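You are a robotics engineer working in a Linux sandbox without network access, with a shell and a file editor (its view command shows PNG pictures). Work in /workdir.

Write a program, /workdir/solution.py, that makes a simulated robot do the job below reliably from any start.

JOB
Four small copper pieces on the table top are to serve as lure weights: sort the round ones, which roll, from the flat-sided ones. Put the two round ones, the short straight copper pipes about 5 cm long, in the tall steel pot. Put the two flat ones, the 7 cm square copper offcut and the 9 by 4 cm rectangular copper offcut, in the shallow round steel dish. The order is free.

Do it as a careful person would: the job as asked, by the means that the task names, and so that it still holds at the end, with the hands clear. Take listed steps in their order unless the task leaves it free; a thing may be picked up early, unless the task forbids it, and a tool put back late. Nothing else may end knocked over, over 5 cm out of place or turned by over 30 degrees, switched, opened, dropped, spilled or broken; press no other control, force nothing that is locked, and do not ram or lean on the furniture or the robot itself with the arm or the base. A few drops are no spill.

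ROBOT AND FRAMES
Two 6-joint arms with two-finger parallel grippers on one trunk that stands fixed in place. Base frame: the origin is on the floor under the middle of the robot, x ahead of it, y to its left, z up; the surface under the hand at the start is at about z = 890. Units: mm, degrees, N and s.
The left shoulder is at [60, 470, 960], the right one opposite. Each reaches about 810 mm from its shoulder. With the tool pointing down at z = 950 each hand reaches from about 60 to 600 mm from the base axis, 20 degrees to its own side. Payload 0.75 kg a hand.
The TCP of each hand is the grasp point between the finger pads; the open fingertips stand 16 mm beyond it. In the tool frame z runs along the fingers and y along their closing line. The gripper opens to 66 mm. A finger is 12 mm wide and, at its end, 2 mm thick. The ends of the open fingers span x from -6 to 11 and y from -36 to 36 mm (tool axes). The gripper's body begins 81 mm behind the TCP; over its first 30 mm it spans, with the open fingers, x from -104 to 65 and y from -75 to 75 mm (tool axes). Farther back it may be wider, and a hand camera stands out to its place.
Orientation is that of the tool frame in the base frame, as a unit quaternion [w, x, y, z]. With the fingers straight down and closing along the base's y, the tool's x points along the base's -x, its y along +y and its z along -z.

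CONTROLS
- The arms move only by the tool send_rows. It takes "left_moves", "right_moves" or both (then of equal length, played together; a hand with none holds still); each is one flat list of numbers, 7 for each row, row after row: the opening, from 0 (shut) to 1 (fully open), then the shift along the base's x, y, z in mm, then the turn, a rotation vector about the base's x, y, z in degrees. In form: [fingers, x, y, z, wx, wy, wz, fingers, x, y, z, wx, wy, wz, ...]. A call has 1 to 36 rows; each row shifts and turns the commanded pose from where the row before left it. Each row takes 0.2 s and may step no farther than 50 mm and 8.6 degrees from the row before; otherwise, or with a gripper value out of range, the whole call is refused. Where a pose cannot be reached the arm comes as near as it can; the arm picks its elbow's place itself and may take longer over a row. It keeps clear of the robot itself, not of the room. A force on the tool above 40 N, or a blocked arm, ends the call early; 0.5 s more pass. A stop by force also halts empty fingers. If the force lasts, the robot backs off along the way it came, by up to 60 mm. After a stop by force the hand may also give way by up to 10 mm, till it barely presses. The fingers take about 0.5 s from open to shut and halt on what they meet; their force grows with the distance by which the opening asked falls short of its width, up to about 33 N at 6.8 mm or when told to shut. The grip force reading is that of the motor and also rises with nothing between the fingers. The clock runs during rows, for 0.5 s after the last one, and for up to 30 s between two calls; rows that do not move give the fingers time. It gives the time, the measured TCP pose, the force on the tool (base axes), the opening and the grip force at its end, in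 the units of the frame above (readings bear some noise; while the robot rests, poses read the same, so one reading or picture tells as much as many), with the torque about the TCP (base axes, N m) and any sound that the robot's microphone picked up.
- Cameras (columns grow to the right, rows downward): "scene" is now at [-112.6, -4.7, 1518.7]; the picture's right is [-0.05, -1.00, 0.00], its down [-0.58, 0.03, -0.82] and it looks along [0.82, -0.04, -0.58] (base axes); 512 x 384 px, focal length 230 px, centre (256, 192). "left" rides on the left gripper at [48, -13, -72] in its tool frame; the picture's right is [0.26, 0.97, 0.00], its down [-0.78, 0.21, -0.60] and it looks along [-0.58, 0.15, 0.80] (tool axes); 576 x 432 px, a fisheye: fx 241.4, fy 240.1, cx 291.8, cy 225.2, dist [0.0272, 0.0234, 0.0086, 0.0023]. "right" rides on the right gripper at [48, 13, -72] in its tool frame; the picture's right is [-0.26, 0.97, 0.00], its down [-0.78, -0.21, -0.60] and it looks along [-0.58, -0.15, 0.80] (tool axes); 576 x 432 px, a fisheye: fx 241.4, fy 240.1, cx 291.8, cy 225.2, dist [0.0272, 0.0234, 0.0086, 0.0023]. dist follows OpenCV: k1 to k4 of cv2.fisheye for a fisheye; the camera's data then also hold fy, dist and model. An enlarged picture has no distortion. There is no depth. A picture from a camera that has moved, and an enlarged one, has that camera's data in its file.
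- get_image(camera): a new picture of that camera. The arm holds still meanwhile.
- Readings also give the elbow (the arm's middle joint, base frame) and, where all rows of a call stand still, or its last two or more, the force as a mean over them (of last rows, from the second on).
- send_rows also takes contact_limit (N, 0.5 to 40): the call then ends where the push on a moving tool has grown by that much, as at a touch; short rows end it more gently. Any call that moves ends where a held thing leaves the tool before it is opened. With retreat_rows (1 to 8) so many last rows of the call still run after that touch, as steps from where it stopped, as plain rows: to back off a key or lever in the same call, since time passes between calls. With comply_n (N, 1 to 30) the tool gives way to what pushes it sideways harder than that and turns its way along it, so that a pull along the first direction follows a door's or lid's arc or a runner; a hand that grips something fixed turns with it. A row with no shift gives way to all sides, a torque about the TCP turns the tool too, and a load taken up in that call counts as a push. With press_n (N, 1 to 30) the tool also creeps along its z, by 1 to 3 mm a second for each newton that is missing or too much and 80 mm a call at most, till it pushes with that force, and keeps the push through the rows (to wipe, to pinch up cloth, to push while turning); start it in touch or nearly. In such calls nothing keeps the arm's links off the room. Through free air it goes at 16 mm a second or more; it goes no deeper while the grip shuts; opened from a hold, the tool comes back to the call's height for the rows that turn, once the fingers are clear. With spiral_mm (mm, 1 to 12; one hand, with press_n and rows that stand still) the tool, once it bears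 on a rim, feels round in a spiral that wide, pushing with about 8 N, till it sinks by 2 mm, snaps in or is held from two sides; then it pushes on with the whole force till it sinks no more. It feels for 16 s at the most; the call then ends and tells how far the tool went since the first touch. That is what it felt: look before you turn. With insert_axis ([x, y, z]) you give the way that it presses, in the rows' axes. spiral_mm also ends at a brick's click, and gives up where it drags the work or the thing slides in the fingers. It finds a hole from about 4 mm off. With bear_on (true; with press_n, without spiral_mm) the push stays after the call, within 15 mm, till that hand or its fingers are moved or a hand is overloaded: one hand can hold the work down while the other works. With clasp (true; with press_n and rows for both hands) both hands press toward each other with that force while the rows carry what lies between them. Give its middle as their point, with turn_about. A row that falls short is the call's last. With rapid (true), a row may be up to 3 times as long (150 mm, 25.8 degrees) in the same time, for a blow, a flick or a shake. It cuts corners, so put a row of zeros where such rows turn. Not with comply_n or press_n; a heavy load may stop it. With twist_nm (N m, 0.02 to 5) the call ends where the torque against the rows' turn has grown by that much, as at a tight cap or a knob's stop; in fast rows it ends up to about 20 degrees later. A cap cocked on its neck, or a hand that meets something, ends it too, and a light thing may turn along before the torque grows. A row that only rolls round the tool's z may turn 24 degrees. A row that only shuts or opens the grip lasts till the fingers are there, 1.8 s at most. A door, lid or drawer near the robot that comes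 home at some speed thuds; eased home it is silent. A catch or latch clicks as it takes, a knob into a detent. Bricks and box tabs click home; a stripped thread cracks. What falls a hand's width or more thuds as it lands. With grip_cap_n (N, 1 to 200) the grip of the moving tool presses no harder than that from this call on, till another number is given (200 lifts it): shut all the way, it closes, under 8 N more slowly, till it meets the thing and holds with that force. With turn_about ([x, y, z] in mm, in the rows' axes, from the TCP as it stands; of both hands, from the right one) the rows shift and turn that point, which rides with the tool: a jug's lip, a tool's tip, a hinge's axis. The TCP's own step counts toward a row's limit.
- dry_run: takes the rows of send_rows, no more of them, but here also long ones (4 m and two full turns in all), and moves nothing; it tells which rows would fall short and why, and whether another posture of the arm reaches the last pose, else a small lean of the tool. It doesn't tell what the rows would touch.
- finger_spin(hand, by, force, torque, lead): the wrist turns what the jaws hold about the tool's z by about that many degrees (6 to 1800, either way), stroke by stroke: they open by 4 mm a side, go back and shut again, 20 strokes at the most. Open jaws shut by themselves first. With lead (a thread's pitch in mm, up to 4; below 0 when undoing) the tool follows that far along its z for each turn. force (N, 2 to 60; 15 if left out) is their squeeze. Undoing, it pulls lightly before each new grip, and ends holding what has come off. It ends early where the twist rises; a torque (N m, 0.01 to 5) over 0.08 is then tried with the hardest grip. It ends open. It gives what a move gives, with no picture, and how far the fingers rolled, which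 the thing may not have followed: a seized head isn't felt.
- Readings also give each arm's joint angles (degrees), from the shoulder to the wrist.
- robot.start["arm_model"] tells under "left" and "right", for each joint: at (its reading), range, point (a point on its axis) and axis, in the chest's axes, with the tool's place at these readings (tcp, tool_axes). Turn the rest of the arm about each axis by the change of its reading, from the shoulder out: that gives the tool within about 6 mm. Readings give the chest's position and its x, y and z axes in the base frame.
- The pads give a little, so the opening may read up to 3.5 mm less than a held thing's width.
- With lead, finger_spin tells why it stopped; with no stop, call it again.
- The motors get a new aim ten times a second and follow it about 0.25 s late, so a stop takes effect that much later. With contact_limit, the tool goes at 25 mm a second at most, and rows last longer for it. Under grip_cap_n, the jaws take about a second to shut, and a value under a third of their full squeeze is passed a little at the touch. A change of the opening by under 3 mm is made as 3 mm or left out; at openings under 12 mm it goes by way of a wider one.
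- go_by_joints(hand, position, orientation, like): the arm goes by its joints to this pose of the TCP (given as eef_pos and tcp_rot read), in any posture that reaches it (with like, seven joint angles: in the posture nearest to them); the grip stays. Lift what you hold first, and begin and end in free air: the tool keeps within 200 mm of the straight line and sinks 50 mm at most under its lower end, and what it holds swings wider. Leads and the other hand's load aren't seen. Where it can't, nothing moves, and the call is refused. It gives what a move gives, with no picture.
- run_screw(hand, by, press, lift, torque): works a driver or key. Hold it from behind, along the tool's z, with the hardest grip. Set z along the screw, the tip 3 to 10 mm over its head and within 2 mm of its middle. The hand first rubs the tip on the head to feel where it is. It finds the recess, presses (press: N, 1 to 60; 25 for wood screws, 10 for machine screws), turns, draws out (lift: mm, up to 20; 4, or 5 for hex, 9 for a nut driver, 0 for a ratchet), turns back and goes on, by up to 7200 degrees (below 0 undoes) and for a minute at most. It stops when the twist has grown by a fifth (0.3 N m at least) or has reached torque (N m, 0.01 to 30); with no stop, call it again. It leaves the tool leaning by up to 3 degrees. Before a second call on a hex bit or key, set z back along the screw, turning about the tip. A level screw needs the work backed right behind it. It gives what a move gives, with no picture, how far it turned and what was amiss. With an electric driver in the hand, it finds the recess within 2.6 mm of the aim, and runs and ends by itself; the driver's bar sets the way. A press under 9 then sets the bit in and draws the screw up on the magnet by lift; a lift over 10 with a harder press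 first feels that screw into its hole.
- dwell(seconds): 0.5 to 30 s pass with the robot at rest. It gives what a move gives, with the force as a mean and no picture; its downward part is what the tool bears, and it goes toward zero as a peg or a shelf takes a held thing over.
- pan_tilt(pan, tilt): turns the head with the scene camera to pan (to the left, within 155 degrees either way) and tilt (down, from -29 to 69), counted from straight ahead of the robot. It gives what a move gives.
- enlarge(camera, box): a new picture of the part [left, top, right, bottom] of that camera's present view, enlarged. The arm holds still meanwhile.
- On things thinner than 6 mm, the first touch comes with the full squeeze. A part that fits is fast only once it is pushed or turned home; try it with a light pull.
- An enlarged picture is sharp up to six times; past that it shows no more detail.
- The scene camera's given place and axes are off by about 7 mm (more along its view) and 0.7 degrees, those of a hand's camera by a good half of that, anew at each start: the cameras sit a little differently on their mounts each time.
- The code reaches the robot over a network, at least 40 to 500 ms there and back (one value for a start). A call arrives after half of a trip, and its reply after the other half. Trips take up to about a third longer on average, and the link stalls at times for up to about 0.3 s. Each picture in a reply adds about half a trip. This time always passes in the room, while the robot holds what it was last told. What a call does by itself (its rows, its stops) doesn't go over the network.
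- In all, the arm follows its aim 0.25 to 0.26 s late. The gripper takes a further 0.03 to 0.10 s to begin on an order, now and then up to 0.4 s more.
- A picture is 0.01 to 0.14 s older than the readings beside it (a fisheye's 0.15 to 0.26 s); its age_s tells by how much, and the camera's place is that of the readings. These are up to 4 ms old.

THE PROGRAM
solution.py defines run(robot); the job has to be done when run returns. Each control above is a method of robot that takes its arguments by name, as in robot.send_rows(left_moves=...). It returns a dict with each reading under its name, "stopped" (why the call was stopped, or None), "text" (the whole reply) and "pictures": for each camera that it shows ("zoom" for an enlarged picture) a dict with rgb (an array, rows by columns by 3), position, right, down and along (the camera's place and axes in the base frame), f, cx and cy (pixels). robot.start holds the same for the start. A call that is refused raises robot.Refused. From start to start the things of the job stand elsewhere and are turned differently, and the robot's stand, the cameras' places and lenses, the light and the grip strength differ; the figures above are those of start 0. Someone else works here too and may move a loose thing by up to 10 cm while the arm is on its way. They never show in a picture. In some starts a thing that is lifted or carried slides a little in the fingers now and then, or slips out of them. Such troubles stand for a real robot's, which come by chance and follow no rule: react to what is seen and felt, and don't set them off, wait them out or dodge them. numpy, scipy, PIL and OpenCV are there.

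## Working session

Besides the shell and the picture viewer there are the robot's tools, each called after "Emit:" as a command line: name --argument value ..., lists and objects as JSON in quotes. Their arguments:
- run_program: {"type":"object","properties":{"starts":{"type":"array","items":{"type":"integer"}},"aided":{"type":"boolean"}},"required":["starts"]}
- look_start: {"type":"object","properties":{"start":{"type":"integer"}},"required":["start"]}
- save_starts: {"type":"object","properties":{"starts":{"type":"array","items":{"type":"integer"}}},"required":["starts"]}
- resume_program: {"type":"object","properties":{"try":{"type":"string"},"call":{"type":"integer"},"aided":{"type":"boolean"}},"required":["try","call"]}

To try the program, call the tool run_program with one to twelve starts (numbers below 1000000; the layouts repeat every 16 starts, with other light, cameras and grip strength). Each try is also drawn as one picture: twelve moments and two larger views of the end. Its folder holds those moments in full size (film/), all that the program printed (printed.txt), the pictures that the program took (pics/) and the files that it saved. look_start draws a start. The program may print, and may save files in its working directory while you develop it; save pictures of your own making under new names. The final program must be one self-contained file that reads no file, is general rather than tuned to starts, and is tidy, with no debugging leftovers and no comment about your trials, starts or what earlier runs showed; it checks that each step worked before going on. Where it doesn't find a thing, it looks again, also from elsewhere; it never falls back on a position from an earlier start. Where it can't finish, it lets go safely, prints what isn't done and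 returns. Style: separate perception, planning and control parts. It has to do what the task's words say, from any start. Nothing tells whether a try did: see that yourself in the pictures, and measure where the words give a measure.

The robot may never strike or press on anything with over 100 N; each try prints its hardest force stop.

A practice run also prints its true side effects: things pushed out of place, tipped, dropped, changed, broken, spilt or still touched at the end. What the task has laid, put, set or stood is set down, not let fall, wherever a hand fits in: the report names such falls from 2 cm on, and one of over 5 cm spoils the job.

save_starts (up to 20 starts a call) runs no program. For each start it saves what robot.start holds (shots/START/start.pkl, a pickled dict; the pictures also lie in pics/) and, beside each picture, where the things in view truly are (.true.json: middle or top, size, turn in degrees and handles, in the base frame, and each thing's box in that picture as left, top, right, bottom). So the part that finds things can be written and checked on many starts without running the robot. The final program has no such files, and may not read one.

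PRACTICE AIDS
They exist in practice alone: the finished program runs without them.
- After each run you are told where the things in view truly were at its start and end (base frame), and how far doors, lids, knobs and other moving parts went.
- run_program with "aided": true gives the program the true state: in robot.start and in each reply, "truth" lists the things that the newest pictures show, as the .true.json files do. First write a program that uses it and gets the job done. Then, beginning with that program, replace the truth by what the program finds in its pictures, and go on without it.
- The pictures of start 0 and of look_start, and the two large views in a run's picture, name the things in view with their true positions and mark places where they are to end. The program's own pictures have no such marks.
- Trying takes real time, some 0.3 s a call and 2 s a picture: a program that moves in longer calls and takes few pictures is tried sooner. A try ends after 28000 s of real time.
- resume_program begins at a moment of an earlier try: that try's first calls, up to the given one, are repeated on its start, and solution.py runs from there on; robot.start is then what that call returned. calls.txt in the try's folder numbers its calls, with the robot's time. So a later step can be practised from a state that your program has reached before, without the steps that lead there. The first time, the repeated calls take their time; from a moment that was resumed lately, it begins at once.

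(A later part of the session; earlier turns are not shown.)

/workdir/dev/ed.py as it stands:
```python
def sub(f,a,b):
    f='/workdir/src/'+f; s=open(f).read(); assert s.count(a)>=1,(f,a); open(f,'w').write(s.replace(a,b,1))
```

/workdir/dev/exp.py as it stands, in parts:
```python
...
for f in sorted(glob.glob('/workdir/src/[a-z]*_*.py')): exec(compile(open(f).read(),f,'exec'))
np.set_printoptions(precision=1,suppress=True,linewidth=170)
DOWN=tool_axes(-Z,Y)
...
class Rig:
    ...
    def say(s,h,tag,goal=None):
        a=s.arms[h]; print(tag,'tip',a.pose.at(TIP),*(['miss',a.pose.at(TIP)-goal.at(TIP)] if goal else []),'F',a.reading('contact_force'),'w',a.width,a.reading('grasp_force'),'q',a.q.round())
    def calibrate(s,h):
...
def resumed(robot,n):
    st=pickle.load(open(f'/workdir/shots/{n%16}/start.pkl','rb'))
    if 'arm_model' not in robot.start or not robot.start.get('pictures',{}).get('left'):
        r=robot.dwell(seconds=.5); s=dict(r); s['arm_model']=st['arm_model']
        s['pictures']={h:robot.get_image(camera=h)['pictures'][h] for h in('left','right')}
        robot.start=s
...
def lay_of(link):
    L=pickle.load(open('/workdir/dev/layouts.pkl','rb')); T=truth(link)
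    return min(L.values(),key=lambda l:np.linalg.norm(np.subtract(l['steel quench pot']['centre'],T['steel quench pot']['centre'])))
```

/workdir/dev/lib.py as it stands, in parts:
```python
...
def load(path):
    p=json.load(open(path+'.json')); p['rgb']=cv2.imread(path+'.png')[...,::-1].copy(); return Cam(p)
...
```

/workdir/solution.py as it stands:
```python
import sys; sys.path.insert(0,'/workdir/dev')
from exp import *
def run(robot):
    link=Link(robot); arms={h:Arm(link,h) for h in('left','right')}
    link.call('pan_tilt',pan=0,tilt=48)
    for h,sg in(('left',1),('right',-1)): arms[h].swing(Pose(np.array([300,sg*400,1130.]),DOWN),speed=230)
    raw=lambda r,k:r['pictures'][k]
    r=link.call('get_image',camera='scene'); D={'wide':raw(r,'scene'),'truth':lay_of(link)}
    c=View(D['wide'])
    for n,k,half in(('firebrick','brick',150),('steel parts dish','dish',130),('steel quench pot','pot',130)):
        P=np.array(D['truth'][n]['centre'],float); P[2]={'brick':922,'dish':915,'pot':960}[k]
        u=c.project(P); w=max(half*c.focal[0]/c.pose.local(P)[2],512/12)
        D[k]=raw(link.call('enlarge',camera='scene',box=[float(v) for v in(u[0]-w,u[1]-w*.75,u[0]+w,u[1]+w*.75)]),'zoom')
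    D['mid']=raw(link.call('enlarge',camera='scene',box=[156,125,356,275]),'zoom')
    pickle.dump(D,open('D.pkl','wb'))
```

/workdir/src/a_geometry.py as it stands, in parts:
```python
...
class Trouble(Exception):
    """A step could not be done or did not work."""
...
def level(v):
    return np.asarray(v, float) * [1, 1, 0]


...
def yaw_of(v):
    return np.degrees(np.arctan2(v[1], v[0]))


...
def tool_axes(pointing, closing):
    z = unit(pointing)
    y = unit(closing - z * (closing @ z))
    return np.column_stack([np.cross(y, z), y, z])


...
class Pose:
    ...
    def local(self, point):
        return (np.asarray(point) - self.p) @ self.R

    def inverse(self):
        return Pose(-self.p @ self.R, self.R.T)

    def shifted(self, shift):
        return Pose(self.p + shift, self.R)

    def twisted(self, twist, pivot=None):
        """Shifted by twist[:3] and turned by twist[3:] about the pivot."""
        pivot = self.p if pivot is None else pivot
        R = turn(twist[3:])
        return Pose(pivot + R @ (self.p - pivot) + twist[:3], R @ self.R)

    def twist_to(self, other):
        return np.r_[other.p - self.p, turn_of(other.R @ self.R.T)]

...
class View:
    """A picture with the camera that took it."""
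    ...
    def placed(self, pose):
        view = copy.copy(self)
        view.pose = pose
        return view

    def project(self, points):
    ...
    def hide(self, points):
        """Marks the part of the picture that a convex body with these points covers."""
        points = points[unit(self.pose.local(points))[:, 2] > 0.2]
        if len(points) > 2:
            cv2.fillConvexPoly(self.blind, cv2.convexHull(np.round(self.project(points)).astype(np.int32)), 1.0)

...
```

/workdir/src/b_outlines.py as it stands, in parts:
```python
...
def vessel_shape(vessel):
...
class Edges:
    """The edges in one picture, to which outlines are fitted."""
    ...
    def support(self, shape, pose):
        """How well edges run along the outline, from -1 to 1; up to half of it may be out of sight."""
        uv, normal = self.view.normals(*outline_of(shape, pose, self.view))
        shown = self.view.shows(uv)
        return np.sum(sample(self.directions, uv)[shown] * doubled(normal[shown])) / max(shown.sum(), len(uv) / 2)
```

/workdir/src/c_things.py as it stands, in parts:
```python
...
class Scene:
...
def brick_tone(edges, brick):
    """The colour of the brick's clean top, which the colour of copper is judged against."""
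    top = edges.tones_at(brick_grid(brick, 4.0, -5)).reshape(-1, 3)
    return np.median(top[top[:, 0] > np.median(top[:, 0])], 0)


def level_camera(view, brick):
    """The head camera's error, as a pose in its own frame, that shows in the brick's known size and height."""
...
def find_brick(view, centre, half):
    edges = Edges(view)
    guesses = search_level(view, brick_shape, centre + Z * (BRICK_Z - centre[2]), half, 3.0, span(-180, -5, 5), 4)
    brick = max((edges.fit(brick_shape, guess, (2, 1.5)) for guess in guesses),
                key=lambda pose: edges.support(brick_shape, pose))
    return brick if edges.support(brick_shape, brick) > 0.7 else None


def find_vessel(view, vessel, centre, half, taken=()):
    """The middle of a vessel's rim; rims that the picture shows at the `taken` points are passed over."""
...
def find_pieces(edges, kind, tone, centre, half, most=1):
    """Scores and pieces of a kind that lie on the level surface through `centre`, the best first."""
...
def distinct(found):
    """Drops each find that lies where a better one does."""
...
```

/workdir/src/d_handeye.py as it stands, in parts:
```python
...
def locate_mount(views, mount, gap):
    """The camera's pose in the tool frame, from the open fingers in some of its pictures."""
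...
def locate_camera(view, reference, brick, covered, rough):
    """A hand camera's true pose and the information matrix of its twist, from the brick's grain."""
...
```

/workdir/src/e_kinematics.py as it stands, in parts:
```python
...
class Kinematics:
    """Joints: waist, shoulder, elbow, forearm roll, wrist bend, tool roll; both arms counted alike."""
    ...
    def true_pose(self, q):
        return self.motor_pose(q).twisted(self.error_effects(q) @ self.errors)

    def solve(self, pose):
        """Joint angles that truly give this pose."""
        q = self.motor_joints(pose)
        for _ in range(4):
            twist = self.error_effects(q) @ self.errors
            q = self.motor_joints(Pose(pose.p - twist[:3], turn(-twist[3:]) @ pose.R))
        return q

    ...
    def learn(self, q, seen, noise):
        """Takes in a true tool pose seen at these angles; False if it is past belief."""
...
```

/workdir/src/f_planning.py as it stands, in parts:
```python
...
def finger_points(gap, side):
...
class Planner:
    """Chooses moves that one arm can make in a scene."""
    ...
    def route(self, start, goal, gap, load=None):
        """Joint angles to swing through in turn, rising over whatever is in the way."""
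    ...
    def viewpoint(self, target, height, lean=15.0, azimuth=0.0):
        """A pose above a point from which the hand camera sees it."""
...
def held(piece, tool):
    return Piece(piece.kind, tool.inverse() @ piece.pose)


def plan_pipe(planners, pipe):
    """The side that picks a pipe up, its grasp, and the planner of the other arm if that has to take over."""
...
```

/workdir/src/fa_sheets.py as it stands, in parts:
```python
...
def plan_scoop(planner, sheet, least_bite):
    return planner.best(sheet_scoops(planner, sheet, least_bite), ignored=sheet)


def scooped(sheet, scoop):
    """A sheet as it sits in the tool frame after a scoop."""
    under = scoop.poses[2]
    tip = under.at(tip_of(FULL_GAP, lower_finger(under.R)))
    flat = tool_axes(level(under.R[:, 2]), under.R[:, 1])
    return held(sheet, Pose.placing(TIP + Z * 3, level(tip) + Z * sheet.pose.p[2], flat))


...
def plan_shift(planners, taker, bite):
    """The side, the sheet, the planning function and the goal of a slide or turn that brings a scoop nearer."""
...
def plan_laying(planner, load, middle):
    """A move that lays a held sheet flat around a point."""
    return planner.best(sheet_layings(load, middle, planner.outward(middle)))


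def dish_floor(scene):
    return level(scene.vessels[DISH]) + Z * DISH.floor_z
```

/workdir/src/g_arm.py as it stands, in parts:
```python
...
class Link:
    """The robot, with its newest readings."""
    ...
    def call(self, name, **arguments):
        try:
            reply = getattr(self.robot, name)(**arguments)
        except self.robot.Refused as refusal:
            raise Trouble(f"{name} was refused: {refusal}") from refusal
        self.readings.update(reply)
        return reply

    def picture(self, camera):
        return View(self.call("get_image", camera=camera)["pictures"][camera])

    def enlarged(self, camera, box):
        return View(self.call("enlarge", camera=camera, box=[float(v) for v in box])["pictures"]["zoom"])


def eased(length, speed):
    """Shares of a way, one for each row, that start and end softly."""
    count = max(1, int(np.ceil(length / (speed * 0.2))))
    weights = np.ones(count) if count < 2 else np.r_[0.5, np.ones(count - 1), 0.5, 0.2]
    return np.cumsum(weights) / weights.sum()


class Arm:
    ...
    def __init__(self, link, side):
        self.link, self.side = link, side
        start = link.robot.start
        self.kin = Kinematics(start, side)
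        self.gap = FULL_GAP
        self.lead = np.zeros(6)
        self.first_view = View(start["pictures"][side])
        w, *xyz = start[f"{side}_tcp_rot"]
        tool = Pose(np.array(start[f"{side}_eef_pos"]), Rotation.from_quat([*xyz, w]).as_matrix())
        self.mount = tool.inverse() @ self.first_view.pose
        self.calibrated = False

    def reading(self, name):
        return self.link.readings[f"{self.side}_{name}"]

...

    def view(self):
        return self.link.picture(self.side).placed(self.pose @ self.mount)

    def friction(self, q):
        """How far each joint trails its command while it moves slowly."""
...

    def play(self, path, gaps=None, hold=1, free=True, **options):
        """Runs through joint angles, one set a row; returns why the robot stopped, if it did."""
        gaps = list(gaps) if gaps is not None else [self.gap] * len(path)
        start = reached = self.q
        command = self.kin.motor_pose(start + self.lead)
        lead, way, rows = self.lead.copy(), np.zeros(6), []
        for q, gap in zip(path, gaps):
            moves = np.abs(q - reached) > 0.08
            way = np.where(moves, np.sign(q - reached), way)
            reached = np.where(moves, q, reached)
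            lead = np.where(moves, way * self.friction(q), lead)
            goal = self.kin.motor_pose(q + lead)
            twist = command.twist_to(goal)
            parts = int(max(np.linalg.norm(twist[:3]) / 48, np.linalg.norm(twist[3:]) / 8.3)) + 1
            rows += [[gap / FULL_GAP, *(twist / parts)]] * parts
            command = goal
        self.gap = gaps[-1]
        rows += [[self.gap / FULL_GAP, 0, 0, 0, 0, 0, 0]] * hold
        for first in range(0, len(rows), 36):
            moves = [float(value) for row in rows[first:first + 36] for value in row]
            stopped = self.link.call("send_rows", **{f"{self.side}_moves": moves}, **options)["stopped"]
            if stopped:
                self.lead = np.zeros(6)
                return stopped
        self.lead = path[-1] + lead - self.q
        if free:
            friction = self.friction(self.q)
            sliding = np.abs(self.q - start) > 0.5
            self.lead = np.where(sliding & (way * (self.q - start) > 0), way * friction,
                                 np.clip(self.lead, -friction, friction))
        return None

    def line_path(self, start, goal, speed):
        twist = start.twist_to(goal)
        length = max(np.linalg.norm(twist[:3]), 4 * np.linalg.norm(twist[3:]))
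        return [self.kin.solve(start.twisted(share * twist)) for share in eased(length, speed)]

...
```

```bash
cd /workdir && cat > src/da_lookout.py <<'E'
# ----------------------------------------------------------------------------
# Perception: surveys with the head camera
# ----------------------------------------------------------------------------
WORK_CENTRE, WORK_HALF = np.array([480.0, 0.0, TABLE_Z]), (380, 520)
HEAD_POSES = ((0, 48), (20, 42), (-20, 42), (0, 58))  # pan, tilt


class Lookout:
    """Keeps the scene up to date."""

    def __init__(self, link):
        self.link = link
        self.error = None  # of the head camera, in its own frame
        self.head = self.wide = None
        self.reference = None  # the picture of the brick that hand cameras are located against
        self.scene = None

    def corrected(self, view):
        return view if self.error is None else view.placed(view.pose @ self.error)

    def overview(self, head):
        if head != self.head:
            self.link.call("pan_tilt", pan=head[0], tilt=head[1])
            self.head = head
        self.wide = self.link.picture("scene")
        return self.corrected(self.wide)

    def close_up(self, point, half):
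        wide = self.corrected(self.wide)
        reach = wide.size * np.clip(half * wide.focal[0] / wide.pose.local(point)[2] / wide.size[0], 1 / 12, 1 / 2)
        centre = np.clip(wide.project(point), reach, wide.size - reach)
        return self.corrected(self.link.enlarged("scene", [*(centre - reach), *(centre + reach)]))

    def locate_brick(self):
        brick = find_brick(self.corrected(self.wide), WORK_CENTRE, WORK_HALF)
        if brick is None:
            return None
        view = self.close_up(brick.p, 155)
        if self.error is None:
            self.error, brick = level_camera(view, brick)
            view = self.corrected(view)
        edges = Edges(view)
        self.reference = view
        return edges.fit(brick_shape, brick, (8, 3, 2), brick_tone(edges, brick) - [0.2, 0, 0])

    def locate_vessel(self, vessel, taken=()):
        rim = find_vessel(self.corrected(self.wide), vessel, WORK_CENTRE, WORK_HALF, taken)
        if rim is None:
            return None
        edges = Edges(self.close_up(rim - Z * (vessel.rim_z - TABLE_Z) / 3, 130))
        return edges.fit(vessel_shape(vessel), Pose(rim, np.eye(3)), (10, 6, 3, 2)).p

    def survey(self, pipe_count, sheet_kinds):
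        """Finds the brick, the vessels and the wanted pieces on the brick, turning the head if need be."""
        for head in HEAD_POSES:
            self.overview(head)
            brick = self.locate_brick()
            pot = self.locate_vessel(POT)
            dish = None if pot is None else self.locate_vessel(DISH, [pot])
            if brick is not None and dish is not None:
                self.scene = Scene(brick, {POT: pot, DISH: dish})
                half = np.abs(brick.R[:2, :2]) @ BRICK_SIZE[:2] / 2 + 52
                self.add_pieces(Edges(self.reference), brick.p, half, pipe_count, sheet_kinds)
                return self.scene
        raise Trouble("the brick, the pot and the dish are not all to be seen")

    def add_pieces(self, edges, centre, half, pipe_count, sheet_kinds):
        """Adds to the scene what a picture shows of the wanted pieces on a level surface."""
        scene, tone = self.scene, brick_tone(Edges(self.reference), self.scene.brick)
        if pipe_count:
            scene.pipes += [pipe for _, pipe in find_pieces(edges, PIPE, tone, centre + Z, half, pipe_count)]
        found = [find for kind in sheet_kinds for find in find_pieces(edges, kind, tone, centre, half, 2)]
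        for score, sheet in distinct(found):
            log("  sheet", sheet.kind.name, "%.2f" % score, sheet.pose.p, "%.0f" % yaw_of(sheet.pose.R[:, 0]))
            if all(sheet.kind.name != other.kind.name for other in scene.sheets):
                scene.sheets.append(sheet)


E
cd dev && python3 - <<'E'
from ed import sub
s=open('/workdir/src/g_arm.py').read()
i=s.index('    def line_path(')
s=s[:i]+'''    def follow(self, poses, gaps=None, speed=100, free=True):
        """Moves the tool straight from each pose to the next, the fingers from each gap to the next."""
        stations = list(zip(poses, gaps or [self.gap] * len(poses)))
        path, row_gaps = [], []
        for (start, gap), (goal, next_gap) in zip(stations, stations[1:]):
            twist = start.twist_to(goal)
            length = max(np.linalg.norm(twist[:3]), 2.5 * np.linalg.norm(twist[3:]), abs(next_gap - gap) / 2)
            steps = max(1, abs(next_gap - gap) // 6)  # the fingers cannot make smaller steps
            for share in eased(length, speed):
                path.append(self.kin.solve(start.twisted(share * twist)))
                row_gaps.append(gap + (next_gap - gap) * round(share * steps) / steps)
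        self.play(path, row_gaps, free)

    def line(self, goal, speed=100):
        self.follow([self.pose, goal], speed=speed)

    def swing(self, end, speed):
        """Moves all joints evenly to some angles."""
        start, twist = self.q, self.pose.twist_to(self.kin.true_pose(end))
        length = max(np.linalg.norm(twist[:3]), 4.5 * np.linalg.norm(twist[3:]), 4 * np.abs(end - start).max())
        self.play([start + share * (end - start) for share in eased(length, speed)])

    def settle(self, goal, within=1.5, tries=4):
        """Works the fingertips onto their goal; returns how far off they stay."""
        for _ in range(tries):
            if np.linalg.norm(self.pose.at(TIP) - goal.at(TIP)) < within:
                break
            q, end = self.q, self.kin.solve(goal)
            self.play([q + share * (end - q) for share in (0.5, 0.85, 1)])
        return np.linalg.norm(self.pose.at(TIP) - goal.at(TIP))

    def grip(self, gap):
        if gap != self.gap:
            self.gap = gap
            self.send([[gap / FULL_GAP, 0, 0, 0, 0, 0, 0]] * 2)


'''
open('/workdir/src/g_arm.py','w').write(s)
sub('g_arm.py','''    def view(self):
        return self.link.picture(self.side).placed(self.pose @ self.mount)

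''','')
sub('g_arm.py','''        self.first_view = View(start["pictures"][side])
        w, *xyz = start[f"{side}_tcp_rot"]
        tool = Pose(np.array(start[f"{side}_eef_pos"]), Rotation.from_quat([*xyz, w]).as_matrix())
        self.mount = tool.inverse() @ self.first_view.pose
        self.calibrated = False
''','')
sub('g_arm.py','''        start = link.robot.start
        self.kin = Kinematics(start, side)''','''        self.kin = Kinematics(link.robot.start, side)''')
sub('g_arm.py','''    def play(self, path, gaps=None, hold=1, free=True, **options):
        """Runs through joint angles, one set a row; returns why the robot stopped, if it did."""
        gaps = list(gaps) if gaps is not None else [self.gap] * len(path)
''','''    def send(self, rows):
        for first in range(0, len(rows), 36):
            moves = [float(value) for row in rows[first:first + 36] for value in row]
            stopped = self.link.call("send_rows", **{f"{self.side}_moves": moves})["stopped"]
            if stopped:
                self.lead = np.zeros(6)
                raise Trouble(stopped)

    def play(self, path, gaps=None, free=True):
        """Runs through joint angles, one set a row; `free` says that the tool touches nothing at the end."""
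        gaps = gaps or [self.gap] * len(path)
''')
sub('g_arm.py','''        rows += [[self.gap / FULL_GAP, 0, 0, 0, 0, 0, 0]] * hold
        for first in range(0, len(rows), 36):
            moves = [float(value) for row in rows[first:first + 36] for value in row]
            stopped = self.link.call("send_rows", **{f"{self.side}_moves": moves}, **options)["stopped"]
            if stopped:
                self.lead = np.zeros(6)
                return stopped
''','''        self.send(rows + [[self.gap / FULL_GAP, 0, 0, 0, 0, 0, 0]])
''')
sub('g_arm.py','''        return None

    def follow''','''
    def follow''')
E
cd ..; cat > src/h_hand.py <<'E'
# ----------------------------------------------------------------------------
# Control: an arm that is guided by its camera
# ----------------------------------------------------------------------------
CALIBRATION_VIEWS = ((110, 15, 0), (70, 30, 35), (70, 10, -35), (90, 15, 0), (60, 25, -15), (60, 15, 20))
PRESS_DEPTH = 14.0  # how far below a sheet the soft arm is told to go, to press on it with about 10 N


class Hand(Arm):
    """Knows where it truly is and what it holds."""

    def __init__(self, link, side, lookout):
        super().__init__(link, side)
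        self.lookout = lookout
        start = link.robot.start
        w, *xyz = start[f"{side}_tcp_rot"]
        tool = Pose(np.array(start[f"{side}_eef_pos"]), Rotation.from_quat([*xyz, w]).as_matrix())
        self.first_view = View(start["pictures"][side])
        self.mount = tool.inverse() @ self.first_view.pose
        self.home = Pose(np.array([300, np.copysign(400, self.kin.shoulder[1]), 1130]), tool_axes(-Z, Y))
        self.empty_force = None  # of the grip when it is shut on nothing; known once the hand is calibrated
        self.load = None
        self.way_out = []  # poses that lead away from what the hand is working on

    @property
    def scene(self):
        return self.lookout.scene

    @property
    def planner(self):
        return Planner(self.kin, self.scene)

    def holds(self, kind):
        if kind is PIPE:
            return abs(self.width - 2 * PIPE_RADIUS) < 5
        return self.width < 5 and self.reading("grasp_force") > self.empty_force + 2.3

    def check_load(self):
        log("  load", self.width, self.reading("grasp_force"), self.empty_force)
        if not self.holds(self.load.kind):
            name, self.load = self.load.kind.name, None
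            raise Trouble(f"the {name} is not in the hand")

    def travel(self, goal):
        for q in self.planner.route(self.q, goal, self.gap, self.load):
            self.swing(q, 120 if self.load else 180)
        log("  at", self.side, self.pose.at(TIP), "q", self.q.round(), "F", self.reading("contact_force"))

    def back_out(self):
        poses, self.way_out = self.way_out, []
        if poses:
            self.follow([self.pose, *poses], speed=70)

    def park(self):
        if np.linalg.norm(self.pose.p - self.home.p) > 30:
            if self.scene:
                self.travel(self.home)
            else:
                self.swing(self.kin.solve(self.home), 180)
        self.grip(FULL_GAP)

    def view(self):
        view = self.link.picture(self.side).placed(self.pose @ self.mount)
        for body in (finger_points(self.width, 1), finger_points(self.width, -1), self.load and self.load.hull):
            if body is not None:
                view.hide(self.pose.at(body))
        view.blind = cv2.dilate(view.blind, np.ones((9, 9), np.uint8))
        return view

    def locate(self, view, q):
        """Corrects the kinematics by a picture of the brick that was taken at some joint angles."""
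        before = self.kin.true_pose(q)
        found = locate_camera(view.placed(before @ self.mount), self.lookout.reference, self.scene.brick,
                              self.scene.covered, rough=self.kin.last_seen is None)
        if found is None:
            log("  no fix")
            return False
        camera, information = found
        tool = camera @ self.mount.inverse()
        lever = np.eye(6)
        lever[:3, 3:] = np.radians(np.cross(np.eye(3), tool.p - camera.p)).T
        log("  fix", tool.at(TIP) - before.at(TIP), before.twist_to(tool)[3:])
        return self.kin.learn(q, tool, lever @ np.linalg.inv(information) @ lever.T)

    def look(self):
        """A picture from the hand, placed by what it shows of the brick."""
        view = self.view()
        self.locate(view, self.q)
        return view.placed(self.pose @ self.mount)

    def calibrate(self):
        """Learns where the fingers and the camera truly are, and how the empty grip feels."""
        if self.empty_force is not None:
            return
        views, waiting, mount, located = [self.first_view], [], None, 0
        for height, lean, azimuth in CALIBRATION_VIEWS:
            pose = self.planner.viewpoint(self.scene.brick.p, height, lean, azimuth)
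            if pose is None or located >= 3:
                continue
            self.travel(pose)
            views.append(self.view())
            waiting.append((views[-1], self.q))
            mount = mount or locate_mount(views, self.mount, self.width)
            if mount:
                self.mount = mount
                located += sum(self.locate(*entry) for entry in waiting)
                waiting = []
        if located < 2:
            raise Trouble(f"the {self.side} hand cannot tell where it is")
        self.grip(0.0)
        self.empty_force = self.reading("grasp_force")
        self.grip(FULL_GAP)

    def sight(self, piece):
        """Where a piece lies now, by the hand camera, or None if it is not near its place."""
        edges = Edges(self.look())
        tone = brick_tone(edges, self.scene.brick)
        half = np.abs(piece.kind.hull).max() + 30
        found = find_pieces(edges, piece.kind, tone, piece.pose.p - Z * piece.kind.rise, (half, half))
        if found:
            log("  sight %.2f" % found[0][0], found[0][1].pose.p - piece.pose.p, piece.pose.twist_to(found[0][1].pose)[5].round())
        else:
            log("  not sighted %.2f" % edges.support(piece.kind.shape, piece.pose))
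        return found[0][1].pose if found else None

    def approach(self, piece, plan):
        """Goes to the start of a move on a piece, looks at the piece again and plans by what it sees."""
        self.calibrate()
        for checked in (False, True):
            move = plan(self.planner, piece)
            if move is None:
                raise Trouble(f"the {piece.kind.name} is out of reach")
            if not checked or np.linalg.norm(self.pose.twist_to(move.poses[0])) > 8:
                self.travel(move.poses[0])
            if not checked:
                seen = self.sight(piece)
                if seen and np.linalg.norm(seen.p - piece.pose.p) < 6:
                    piece.pose = seen
        self.grip(move.gaps[0])
        self.way_out = [move.poses[0]]
        return move

    def reach(self, goal, speed=50, look=False):
        self.line(goal, speed)
        if look:
            self.look()
        miss = self.settle(goal)
        log("  reach miss %.1f" % miss, self.pose.at(TIP) - goal.at(TIP), "F", self.reading("contact_force"))
        if miss > 5:
            raise Trouble("the hand does not get to its place")

    def take(self, load):
        self.load = load
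        self.scene.remove(load.source)


# ----------------------------------------------------------------------------
# Control: the steps of the job
# ----------------------------------------------------------------------------
def pick_pipe(hand, pipe):
    grasp = hand.approach(pipe, plan_pipe_grasp)
    hand.reach(grasp.poses[1])
    hand.grip(0.0)
    hand.load = held(pipe, grasp.poses[1])
    hand.check_load()
    hand.scene.pipes.remove(pipe)
    hand.back_out()
    hand.check_load()


def over_vessel(hand, vessel, plan):
    """Brings the load to the start of a move into a vessel, planned by where the hand camera sees the rim."""
    for _ in range(3):
        move = plan(hand.planner, hand.load)
        if move is None:
            raise Trouble(f"the {vessel.name} is out of reach")
        hand.travel(move.poses[0])
        hand.check_load()
        view = hand.view()
        rim = find_vessel(view, vessel, hand.scene.vessels[vessel], (200, 200))
        log("  rim", vessel.name, None if rim is None else rim - hand.scene.vessels[vessel])
        return move


def put_in_pot(hand):
    entry = over_vessel(hand, POT, plan_pot_entry)
    hand.way_out = [entry.poses[0]]
    hand.line(entry.poses[1], 60)
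    hand.settle(entry.poses[1], 4, 2)
    log("  in pot", hand.pose.at(TIP), hand.pose.at(TIP) - entry.poses[1].at(TIP), "F", hand.reading("contact_force"))
    hand.check_load()
    hand.grip(entry.gaps[1])
    hand.load = None
    hand.back_out()
    hand.view()


def shift_sheet(hand, sheet, plan, goal):
    """Presses on a sheet and slides or turns it to a goal."""
    _, start, end = hand.approach(sheet, lambda planner, piece: plan(planner, piece, goal)).poses
    hand.reach(start.shifted(Z * 6))
    pressed = [pose.shifted(-Z * PRESS_DEPTH) for pose in (start, end)]
    try:
        hand.follow([hand.pose, *pressed], speed=25, free=False)
        log("  pressed", hand.pose.at(TIP) - end.at(TIP), hand.pose.twist_to(end)[5].round(1), "F", hand.reading("contact_force"))
        short = level(end.at(TIP) - hand.pose.at(TIP))
        if np.linalg.norm(short) > 2:
            hand.follow([pressed[1], pressed[1].shifted(short)], speed=15, free=False)
            log("  pressed", hand.pose.at(TIP) - end.at(TIP), hand.pose.twist_to(end)[5].round(1), "F", hand.reading("contact_force"))
    finally:
        hand.way_out = [hand.pose.shifted(Z * 8), hand.pose.shifted(Z * 45)]
    hand.back_out()


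def scoop_sheet(hand, sheet, least_bite):
    scoop = hand.approach(sheet, lambda planner, piece: plan_scoop(planner, piece, least_bite))
    above, before, under, raised, shut = scoop.poses
    hand.reach(before, look=True)
    hand.way_out = [before, above]
    hand.reach(under, 30, look=True)
    hand.follow([under, raised, shut], scoop.gaps[2:], 25)
    hand.settle(shut, 4, 1)
    hand.way_out = [shut.shifted(Z * 40)]
    hand.load = scooped(sheet, scoop)
    hand.check_load()
    hand.scene.sheets.remove(sheet)
    hand.back_out()
    hand.check_load()


def lay_sheet(hand, laying):
    hand.way_out = [laying.poses[0]]
    hand.line(laying.poses[1], 50)
    log("  stand", hand.pose.at(TIP) - laying.poses[1].at(TIP), "F", hand.reading("contact_force"))
    hand.check_load()
    hand.load = None
    hand.follow(laying.poses[1:-1], laying.gaps[1:-1], 35)
    log("  laid", hand.pose.at(TIP) - laying.poses[-2].at(TIP), "F", hand.reading("contact_force"))
    hand.way_out = [laying.poses[-1]]
    hand.back_out()


def put_in_dish(hand):
    lay_sheet(hand, over_vessel(hand, DISH, lambda planner, load: plan_laying(planner, load, dish_floor(planner.scene))))


E
cat > src/i_job.py <<'E'
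# ----------------------------------------------------------------------------
# The job
# ----------------------------------------------------------------------------
class Job:
    def __init__(self, robot):
        link = Link(robot)
        self.lookout = Lookout(link)
        self.hands = {side: Hand(link, side, self.lookout) for side in ("left", "right")}
        self.pipes_left = 2
        self.sheets_left = list(SHEETS)

    def step(self):
        for hand in self.hands.values():
            hand.back_out()
            if hand.load:
                return self.deliver(hand)
            hand.park()
        scene = self.lookout.survey(self.pipes_left, self.sheets_left)
        log("survey brick", scene.brick.p, "%.1f" % yaw_of(scene.brick.R[:, 0]), "pot", scene.vessels[POT], "dish", scene.vessels[DISH],
            [(pipe.pose.p, round(yaw_of(pipe.pose.R[:, 0]))) for pipe in scene.pipes])
        planners = {side: hand.planner for side, hand in self.hands.items()}
        if scene.pipes:
            side, _, taker = plan_pipe(planners, scene.pipes[0])
            log("PIPE", side, taker)
            pick_pipe(self.hands[side], scene.pipes[0])
            return self.deliver(self.hands[side])
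        if not scene.sheets:
            raise Trouble("no piece is to be seen")
        side = min(planners, key=lambda side: np.linalg.norm(planners[side].kin.shoulder - scene.vessels[DISH]))
        for sheet in scene.sheets:
            if plan_scoop(planners[side], sheet, 16):
                log("SCOOP", sheet.kind.name, scene.brick.local(sheet.pose.p))
                scoop_sheet(self.hands[side], sheet, 14)
                return self.deliver(self.hands[side])
        shift = plan_shift(planners, planners[side], 19)
        if shift is None:
            raise Trouble("no sheet can be brought to the edge")
        side, sheet, plan, goal = shift
        log(plan.__name__, side, sheet.kind.name, sheet.pose.p, "->", goal.p, "%.0f" % yaw_of(goal.R[:, 0]))
        shift_sheet(self.hands[side], sheet, plan, goal)

    def deliver(self, hand):
        kind = hand.load.kind
        if kind is PIPE:
            put_in_pot(hand)
            self.pipes_left -= 1
        else:
            put_in_dish(hand)
            self.sheets_left.remove(kind)

    def run(self):
        troubles = 0
        for _ in range(20):
            if troubles >= 4 or not (self.pipes_left or self.sheets_left):
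                break
            try:
                self.step()
            except Trouble as trouble:
                print("Trouble:", trouble)
                troubles += 1
        for hand in self.hands.values():
            hand.back_out()
            hand.park()
        self.lookout.close_up(self.lookout.scene.vessels[DISH], 130)
        print("left:", self.pipes_left, [kind.name for kind in self.sheets_left], "troubles", troubles)


def run(robot):
    Job(robot).run()
E
cat > dev/build.py <<'E'
"""python3 dev/build.py [final]: joins src into solution.py; `final` drops the log lines."""
import glob,sys,ast
DOC=open('/workdir/src/doc.txt').read()
body=''.join(open(f).read().rstrip('\n')+'\n\n\n' for f in sorted(glob.glob('/workdir/src/[a-z]*_*.py'))).rstrip('\n')+'\n'
if 'final' in sys.argv:
    lines=body.split('\n'); drop=set()
    for n in ast.walk(ast.parse(body)):
        if isinstance(n,ast.Expr) and isinstance(n.value,ast.Call) and getattr(n.value.func,'id','')=='log': drop|=set(range(n.lineno-1,n.end_lineno))
    body='\n'.join(l for i,l in enumerate(lines) if i not in drop); compile(body,'s','exec')
else:
    body+='''

np.set_printoptions(precision=1,suppress=True,linewidth=200)
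_L=[None]
_init=Link.__init__; _call=Link.call
def _i(s,r): _init(s,r); s.n=0; _L[0]=s
def _c(s,name,**k): s.n+=1; return _call(s,name,**k)
Link.__init__=_i; Link.call=_c
def log(*a): print("%3d"%_L[0].n,*a)
'''
    for extra in sys.argv[1:]: body+=open(extra).read()
open('/workdir/solution.py','w').write(DOC+body)
E
cat > src/doc.txt <<'E'
"""Sorts four copper pieces: the two pipes into the tall pot, the two flat offcuts into the shallow dish.

The head camera finds the firebrick, the vessels and the pieces by their outlines. Each hand camera finds
its own place against the brick's grain, which corrects the soft arm's readings. Pipes are picked from
above. Sheets are slid over the brick's edge, taken by their faces and laid flat in the dish. The scene is
surveyed anew before every step, and every step is checked.
"""
E
sed -i 's/^np.set_printoptions(precision=1,suppress=True,linewidth=170)/np.set_printoptions(precision=1,suppress=True,linewidth=170)\nlog=print/' dev/exp.py
python3 - <<'E'
import sys; sys.path.insert(0,'/workdir/dev')
from ed import sub
sub('h_hand.py','''
    def take(self, load):
        self.load = load
        self.scene.remove(load.source)
''','')
E
python3 dev/build.py && python3 -c "import ast;ast.parse(open('solution.py').read())" && wc -l solution.py
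```

```text
1775 solution.py
```

Emit:
run_program --starts '[36]'

```text
start 36: the program ran to its end; ended at 302 s after 157 calls; force stops 2, the hardest at 40 N; side effects: none; picture: runs/011_start36/film.png
truly, at the start (base frame, mm): short copper pipe middle [307.0, 122.0, 930.0], turned 32.0 degrees; steel quench pot middle [608.0, 151.0, 948.0], turned 82.0 degrees; short copper pipe middle [355.0, 21.0, 930.0], turned 169.0 degrees; copper offcut middle [345.0, 21.0, 922.0], turned -101.0 degrees; dish top [380.0, -118.0, 904.0], turned -90.0 degrees; copper offcut middle [314.0, 129.0, 922.0], turned 32.0 degrees; wooden mallet middle [360.0, -338.0, 920.0], turned -86.0 degrees; firebrick middle [340.0, 102.0, 906.0], turned -90.0 degrees; torch gas valve middle [679.0, -525.0, 1181.0], turned to 0.0 degrees (shut 0.0, open 180.0); propane torch middle [655.0, -457.0, 1071.0], turned -160.0 degrees; steel parts dish middle [380.0, -118.0, 911.0], turned -90.0 degrees; sixth bend of the curved copper strip middle [600.0, 305.0, 890.0], turned to 0.0 degrees (shut 0.0, open 70.0); fifth bend of the curved copper strip middle [586.0, 348.0, 890.0], turned to 0.0 degrees (shut 0.0, open 70.0)
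truly, at the end (base frame, mm): steel quench pot middle [608.0, 151.0, 948.0], turned 82.0 degrees; copper offcut middle [357.0, 6.0, 922.0], turned -115.0 degrees; dish top [380.0, -118.0, 904.0], turned -90.0 degrees; copper offcut middle [395.0, -114.0, 904.0], turned 14.0 degrees; wooden mallet middle [360.0, -338.0, 920.0], turned -86.0 degrees; curved copper strip middle [564.0, 436.0, 890.0], turned -90.0 degrees; third bend of the curved copper strip middle [558.0, 481.0, 890.0], turned to 0.0 degrees (shut 0.0, open 70.0); fourth bend of the curved copper strip middle [574.0, 392.0, 890.0], turned to 0.0 degrees (shut 0.0, open 70.0); steel parts dish middle [380.0, -118.0, 911.0], turned -90.0 degrees; second bend of the curved copper strip middle [554.0, 527.0, 890.0], turned to 0.0 degrees (shut 0.0, open 70.0); fifth bend of the curved copper strip middle [586.0, 348.0, 890.0], turned to 0.0 degrees (shut 0.0, open 70.0); propane torch middle [655.0, -457.0, 1071.0], turned -160.0 degrees; first bend of the curved copper strip middle [553.0, 572.0, 890.0], turned to 0.0 degrees (shut 0.0, open 70.0); firebrick middle [340.0, 102.0, 906.0], turned -90.0 degrees; torch gas valve middle [679.0, -525.0, 1181.0], turned to 0.0 degrees (shut 0.0, open 180.0); sixth bend of the curved copper strip middle [600.0, 305.0, 890.0], turned to 0.0 degrees (shut 0.0, open 70.0)
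truly, parts that move: torch gas valve turns from 0 (shut) to 180 (open) degrees: 0 at the start, 0 to 0 on the way, 0 at the end; sixth bend of the curved copper strip turns from 0 (shut) to 70 (open) degrees: 0 at the start, 0 to 0 on the way, 0 at the end; fifth bend of the curved copper strip turns from 0 (shut) to 70 (open) degrees: 0 at the start, 0 to 0 on the way, 0 at the end; third bend of the curved copper strip turns from 0 (shut) to 70 (open) degrees: 0 at the start, 0 to 0 on the way, 0 at the end; fourth bend of the curved copper strip turns from 0 (shut) to 70 (open) degrees: 0 at the start, 0 to 0 on the way, 0 at the end; second bend of the curved copper strip turns from 0 (shut) to 70 (open) degrees: 0 at the start, 0 to 0 on the way, 0 at the end; first bend of the curved copper strip turns from 0 (shut) to 70 (open) degrees: 0 at the start, 0 to 0 on the way, 0 at the end; twelfth bend of the large copper sheet turns from 0 (shut) to 45 (open) degrees: -0 at the start, -0 to -0 on the way, -0 at the end

107 SCOOP square offcut [ -9.1 -51.2   1. ]
108   at right [ 324.    79.7 1002.3] q [64. 32. 56. -0. 63. -0.] F [-7.5, -16.0, -2.8]
109   fix [ -8.1 -11.1   2.8] [ 0.5  2.2 -0.5]
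110   at right [330.8  78.  975.3] q [ 57.  42.  46.  20.  71. -46.] F [-11.1, -14.0, -2.2]
111   fix [ 0.5 -0.8  0.2] [0.4 0.5 0.3]
112   at right [297.2  78.1 988.3] q [ 73.  42.  40. -21.  79.  43.] F [-2.7, -12.4, -6.9]
113   fix [ 0.7 -0.1 -0.3] [-0.2 -0.3 -0.1]
116   at right [234.9  87.5 975.1] q [ 91.  34.  76. -70.  61.   7.] F [0.8, 19.3, -2.3]
117   fix [-2.4  2.  -0.5] [-0.6  0.4 -0.3]
117   sight 1.46 [-0.3 -1.   0. ] -0.0
118   at right [235.2  87.5 988.9] q [ 91.  33.  76. -72.  61.   9.] F [0.4, 21.2, -3.2]
120   fix [-0.7 -0.2  0.6] [-0.2  0.1 -0.3]
122   reach miss 0.8 [-0.6  0.3 -0.3] F [-1.0, 18.4, -7.6]
124   fix [-0.7  0.1 -0.1] [-0.1  0.  -0.1]
124   reach miss 0.7 [ 0.2  0.5 -0.4] F [-2.0, -18.3, 3.0]
125   load 0.0 29.5 25.0
126   load 0.0 29.6 25.0
127   at right [ 377.6 -120.7 1000.2] q [ 62.   3. 109. -54.  39. -14.] F [5.7, 15.1, -0.8]
127   load 0.0 29.2 25.0
128   rim dish [-0.1  0.9  0. ]
129   stand [-1.3 -1.5  0.6] F [2.0, 0.8, 6.4]
129   load 0.0 28.6 25.0
130   laid [ 0.1 -0.4  0.2] F [-8.3, -10.3, -1.1]
132   at right [ 296.9 -399.5 1119.4] q [ 20. -16.  93.  -4. 103.  18.] F [11.2, 5.3, 5.9]
137   sheet rectangular offcut 1.45 [338.8  15.2 923. ] -101
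137 survey brick [329.6  95.2 922. ] -90.3 pot [ 597.5  142.2 1005. ] dish [ 368.7 -125.7  932. ] []
137 plan_turn left rectangular offcut [338.8  15.2 923. ] -> [341.2  11.1 923. ] -141
138   at left [337.8  14.2 963.6] q [-57.  41.  43.  -0.  97. -32.] F [-16.7, 27.0, -8.4]
139   fix [-0.3 -0.5 -0.2] [-0.1  0.2 -0.2]
139   sight 1.39 [ 0.6 -0.   0. ] -0.0
140   at left [341.1  15.7 977.2] q [-57.  41.  40.   0.  99. -32.] F [16.7, -28.1, 6.5]
144   reach miss 1.3 [ 0.7  0.7 -0.8] F [-17.3, 24.9, -7.0]
145   pressed [-0.9 -1.6 -0.1] -0.4 F [-5.3, 7.9, 13.9]
147   at left [ 299.2  400.6 1125.9] q [-14. -17.  92.   1. 105. -15.] F [13.3, -4.8, 8.9]
152   sheet rectangular offcut 1.45 [346.9   2.3 923. ] -115
152 survey brick [329.7  95.1 922. ] -90.4 pot [ 597.5  142.2 1005. ] dish [ 368.6 -125.7  932. ] []
Trouble: no sheet can be brought to the edge
156   sheet rectangular offcut 1.45 [346.8   2.3 923. ] -115
156 survey brick [329.7  95.1 922. ] -90.3 pot [ 597.5  142.2 1005. ] dish [ 368.6 -125.7  932. ] []
Trouble: no sheet can be brought to the edge
left: 0 ['rectangular offcut'] troubles 4
```

```bash
cd /workdir && head -90 runs/011_start36/printed.txt | cut -c1-200
```

```text
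  7   sheet square offcut 1.41 [312.5 121.6 923. ] 31
  7   sheet rectangular offcut 1.33 [333.7  17.3 923. ] -101
  7 survey brick [329.5  95.2 922. ] -90.3 pot [ 597.5  142.2 1005. ] dish [ 368.7 -125.7  932. ] [(array([295.8, 115.3, 930.5]), 120), (array([344. ,  14.9, 930.5]), 80)]
  7 PIPE left None
  8   at left [ 316.   111.2 1009.2] q [-54.   7.  90.  -0.  70.  -0.] F [-8.6, 11.9, -4.9]
  9   fix [-11.5  -7.4   2.1] [-0.6 -0.9 -0.7]
 10   at left [314.8 100.5 976.4] q [-63.   5. 102.  26.  54. -56.] F [9.5, -15.6, 1.9]
 11   fix [-0.1  1.5 -0.2] [0.3 0.1 0.1]
 12   at left [327.7 117.6 975.3] q [-48.  14.  85.  -8.  76.  42.] F [-13.4, 13.5, -5.7]
 13   fix [ 0.7 -0.8  0.1] [-0.   0.2  0.1]
 16   at left [296.5 115.9 969.8] q [-55.  16.  84.   1.  82.   4.] F [-10.8, 15.9, -5.6]
 17   fix [-0.4 -0.6 -0.4] [ 0.2 -0.  -0. ]
 17   sight 1.21 [-0.1 -0.1  0. ] -0.0
 21   reach miss 1.1 [-0.5 -0.8 -0.6] F [-6.2, 9.3, -0.4]
 22   load 14.5 31.9 25.1
 23   load 14.5 32.3 25.1
 25   at left [ 589.1  147.2 1028.4] q [-30.  37.  42.  -1.  71.   0.] F [-16.9, 9.0, -4.1]
 25   load 14.5 31.9 25.1
 26   rim pot [0.4 1.6 0. ]
 27   in pot [598.7 142.4 974.8] [-1.4  1.7 -0.8] F [4.2, -2.8, 7.7]
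 27   load 14.5 32.0 25.1
 31   at left [ 296.7  401.4 1130.7] q [-15. -17.  92.   1. 105. -15.] F [12.2, -4.3, 9.7]
 36   sheet square offcut 1.48 [312.6 121.5 923. ] 31
 36   sheet rectangular offcut 1.33 [333.7  17.5 923. ] -101
 36 survey brick [329.5  95.3 922. ] -90.3 pot [ 597.5  142.2 1005. ] dish [ 368.7 -125.7  932. ] [(array([343. ,  15.2, 930.5]), 83)]
 36 PIPE left None
 37   at left [340.8  15.1 957.3] q [-57.  43.  40.  -1.  99.  40.] F [-10.9, 18.3, -3.9]
 38   fix [ 0.7 -0.3  1.8] [ 0.1  0.4 -0. ]
 38   sight 1.20 [ 1.6 -0.2  0. ] -4.0
 39   at left [347.6  13.2 968.7] q [-57.  43.  39.   0.  99.  44.] F [-2.7, 3.6, -9.3]
 43   reach miss 1.1 [1.1 0.  0.2] F [-15.6, 22.6, -2.0]
 44   load 14.7 31.7 25.1
 45   load 14.7 31.9 25.1
Trouble: stopped in row 4 (left hand): the force on the tool passed its limit at 40 N (the readings are from after the stop); the commanded pose is now the measured one
Trouble: stopped in row 3 (left hand): the force on the tool passed its limit at 40 N (the readings are from after the stop); the commanded pose is now the measured one
 49   at left [ 588.   147.5 1024.2] q [-30.  38.  42.  -0.  72.   0.] F [31.4, -18.9, 8.8]
 49   load 14.7 31.9 25.1
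 50   rim pot [0.2 1.2 0. ]
 51   in pot [598.  142.3 976.9] [-2.   1.7  1.4] F [3.7, -2.7, 6.5]
 51   load 14.7 32.2 25.1
 55   at left [ 295.8  399.6 1127.7] q [-15. -17.  92.   1. 105. -16.] F [13.9, -4.1, 9.3]
 60   sheet square offcut 1.48 [312.6 121.5 923. ] 31
 60   sheet rectangular offcut 1.45 [338.7  15.3 923. ] -101
 60 survey brick [329.5  95.3 922. ] -90.3 pot [ 597.5  142.2 1005. ] dish [ 368.7 -125.7  932. ] []
 60 plan_turn left square offcut [312.6 121.5 923. ] -> [317.6 119.3 923. ] -19
 61   at left [309.4 121.4 968.5] q [-52.  16.  83.  -0.  82. -39.] F [-10.8, 15.2, -2.3]
 62   fix [0.9 0.2 0. ] [ 0.1 -0.1  0. ]
 62   sight 1.42 [0.8 0.4 0. ] 0.0
 68   reach miss 4.1 [-0.4  3.4 -2.4] F [0.6, -2.9, 3.0]
 69   pressed [-0.7 -1.2 -0.5] -0.8 F [-9.8, 11.5, 13.3]
 71   at left [ 299.5  401.1 1122.7] q [-14. -17.  93.   1. 104. -15.] F [13.7, -4.3, 9.2]
 76   sheet square offcut 1.47 [324.7 106.  923. ] 11
 76   sheet rectangular offcut 1.45 [338.7  15.2 923. ] -101
 76 survey brick [329.6  95.2 922. ] -90.3 pot [ 597.5  142.2 1005. ] dish [ 368.7 -125.7  932. ] []
 76 plan_turn left square offcut [324.7 106.  923. ] -> [329.6 107.2 923. ] -19
 77   at left [321.8 105.  966. ] q [-52.  21.  77.  -1.  84. -19.] F [-12.7, 15.8, -3.4]
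 78   fix [-0.2 -0.3  0.4] [ 0.1 -0.  -0. ]
 78   sight 1.40 [0.8 0.2 0. ] 0.0
 79   at left [326.9 105.8 974.5] q [-52.  21.  75.   0.  85. -19.] F [-1.5, 1.2, -9.4]
 85   reach miss 2.5 [-1.7 -1.4 -1.1] F [8.1, -10.2, -3.1]
 86   pressed [ 0.6 -1.   0. ] -0.2 F [-14.3, 14.6, 10.9]
 88   at left [ 298.8  400.2 1122.9] q [-15. -17.  93.   1. 104. -16.] F [13.3, -4.1, 9.5]
 93   sheet square offcut 1.48 [336.4 101.1 923. ] -1
 93   sheet rectangular offcut 1.45 [338.7  15.2 923. ] -101
 93 survey brick [329.6  95.2 922. ] -90.3 pot [ 597.5  142.1 1005. ] dish [ 368.7 -125.7  932. ] []
 93 plan_slide left square offcut [336.4 101.1 923. ] -> [283.7 105.4 923. ] -1
 94   at left [337.9 101.7 966.4] q [-51.  23.  73.  -1.  85.   1.] F [-11.8, 15.6, -4.1]
 95   fix [-0.3 -0.2 -0.4] [ 0.1  0.2 -0.1]
 95   sight 1.43 [0.6 0.1 0. ] 0.0
 96   at left [341.2 102.3 975.1] q [-51.  23.  71.   0.  87.   1.] F [-13.5, 17.3, -7.3]
 98   reach miss 0.4 [ 0.3 -0.1 -0.1] F [2.1, -3.0, 6.2]
 99   pressed [ 7.4  1.4 -0.8] -0.6 F [14.6, -14.8, 9.4]
100   pressed [ 0.2  0.  -0.8] -0.8 F [12.3, -9.3, 8.8]
102   at left [ 297.8  400.1 1122. ] q [-15. -17.  93.   1. 104. -16.] F [12.1, -2.7, 7.6]
107   sheet square offcut 1.48 [278.4 104.5 923. ] -1
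107   sheet rectangular offcut 1.45 [338.7  15.2 923. ] -101
107 survey brick [329.6  95.2 922. ] -90.3 pot [ 597.5  142.1 1005. ] dish [ 368.7 -125.7  932. ] []
107 SCOOP square offcut [ -9.1 -51.2   1. ]
108   at right [ 324.    79.7 1002.3] q [64. 32. 56. -0. 63. -0.] F [-7.5, -16.0, -2.8]
109   fix [ -8.1 -11.1   2.8] [ 0.5  2.2 -0.5]
110   at right [330.8  78.  975.3] q [ 57.  42.  46.  20.  71. -46.] F [-11.1, -14.0, -2.2]
111   fix [ 0.5 -0.8  0.2] [0.4 0.5 0.3]
112   at right [297.2  78.1 988.3] q [ 73.  42.  40. -21.  79.  43.] F [-2.7, -12.4, -6.9]
113   fix [ 0.7 -0.1 -0.3] [-0.2 -0.3 -0.1]
116   at right [234.9  87.5 975.1] q [ 91.  34.  76. -70.  61.   7.] F [0.8, 19.3, -2.3]
117   fix [-2.4  2.  -0.5] [-0.6  0.4 -0.3]
117   sight 1.46 [-0.3 -1.   0. ] -0.0
118   at right [235.2  87.5 988.9] q [ 91.  33.  76. -72.  61.   9.] F [0.4, 21.2, -3.2]
120   fix [-0.7 -0.2  0.6] [-0.2  0.1 -0.3]
122   reach miss 0.8 [-0.6  0.3 -0.3] F [-1.0, 18.4, -7.6]
```

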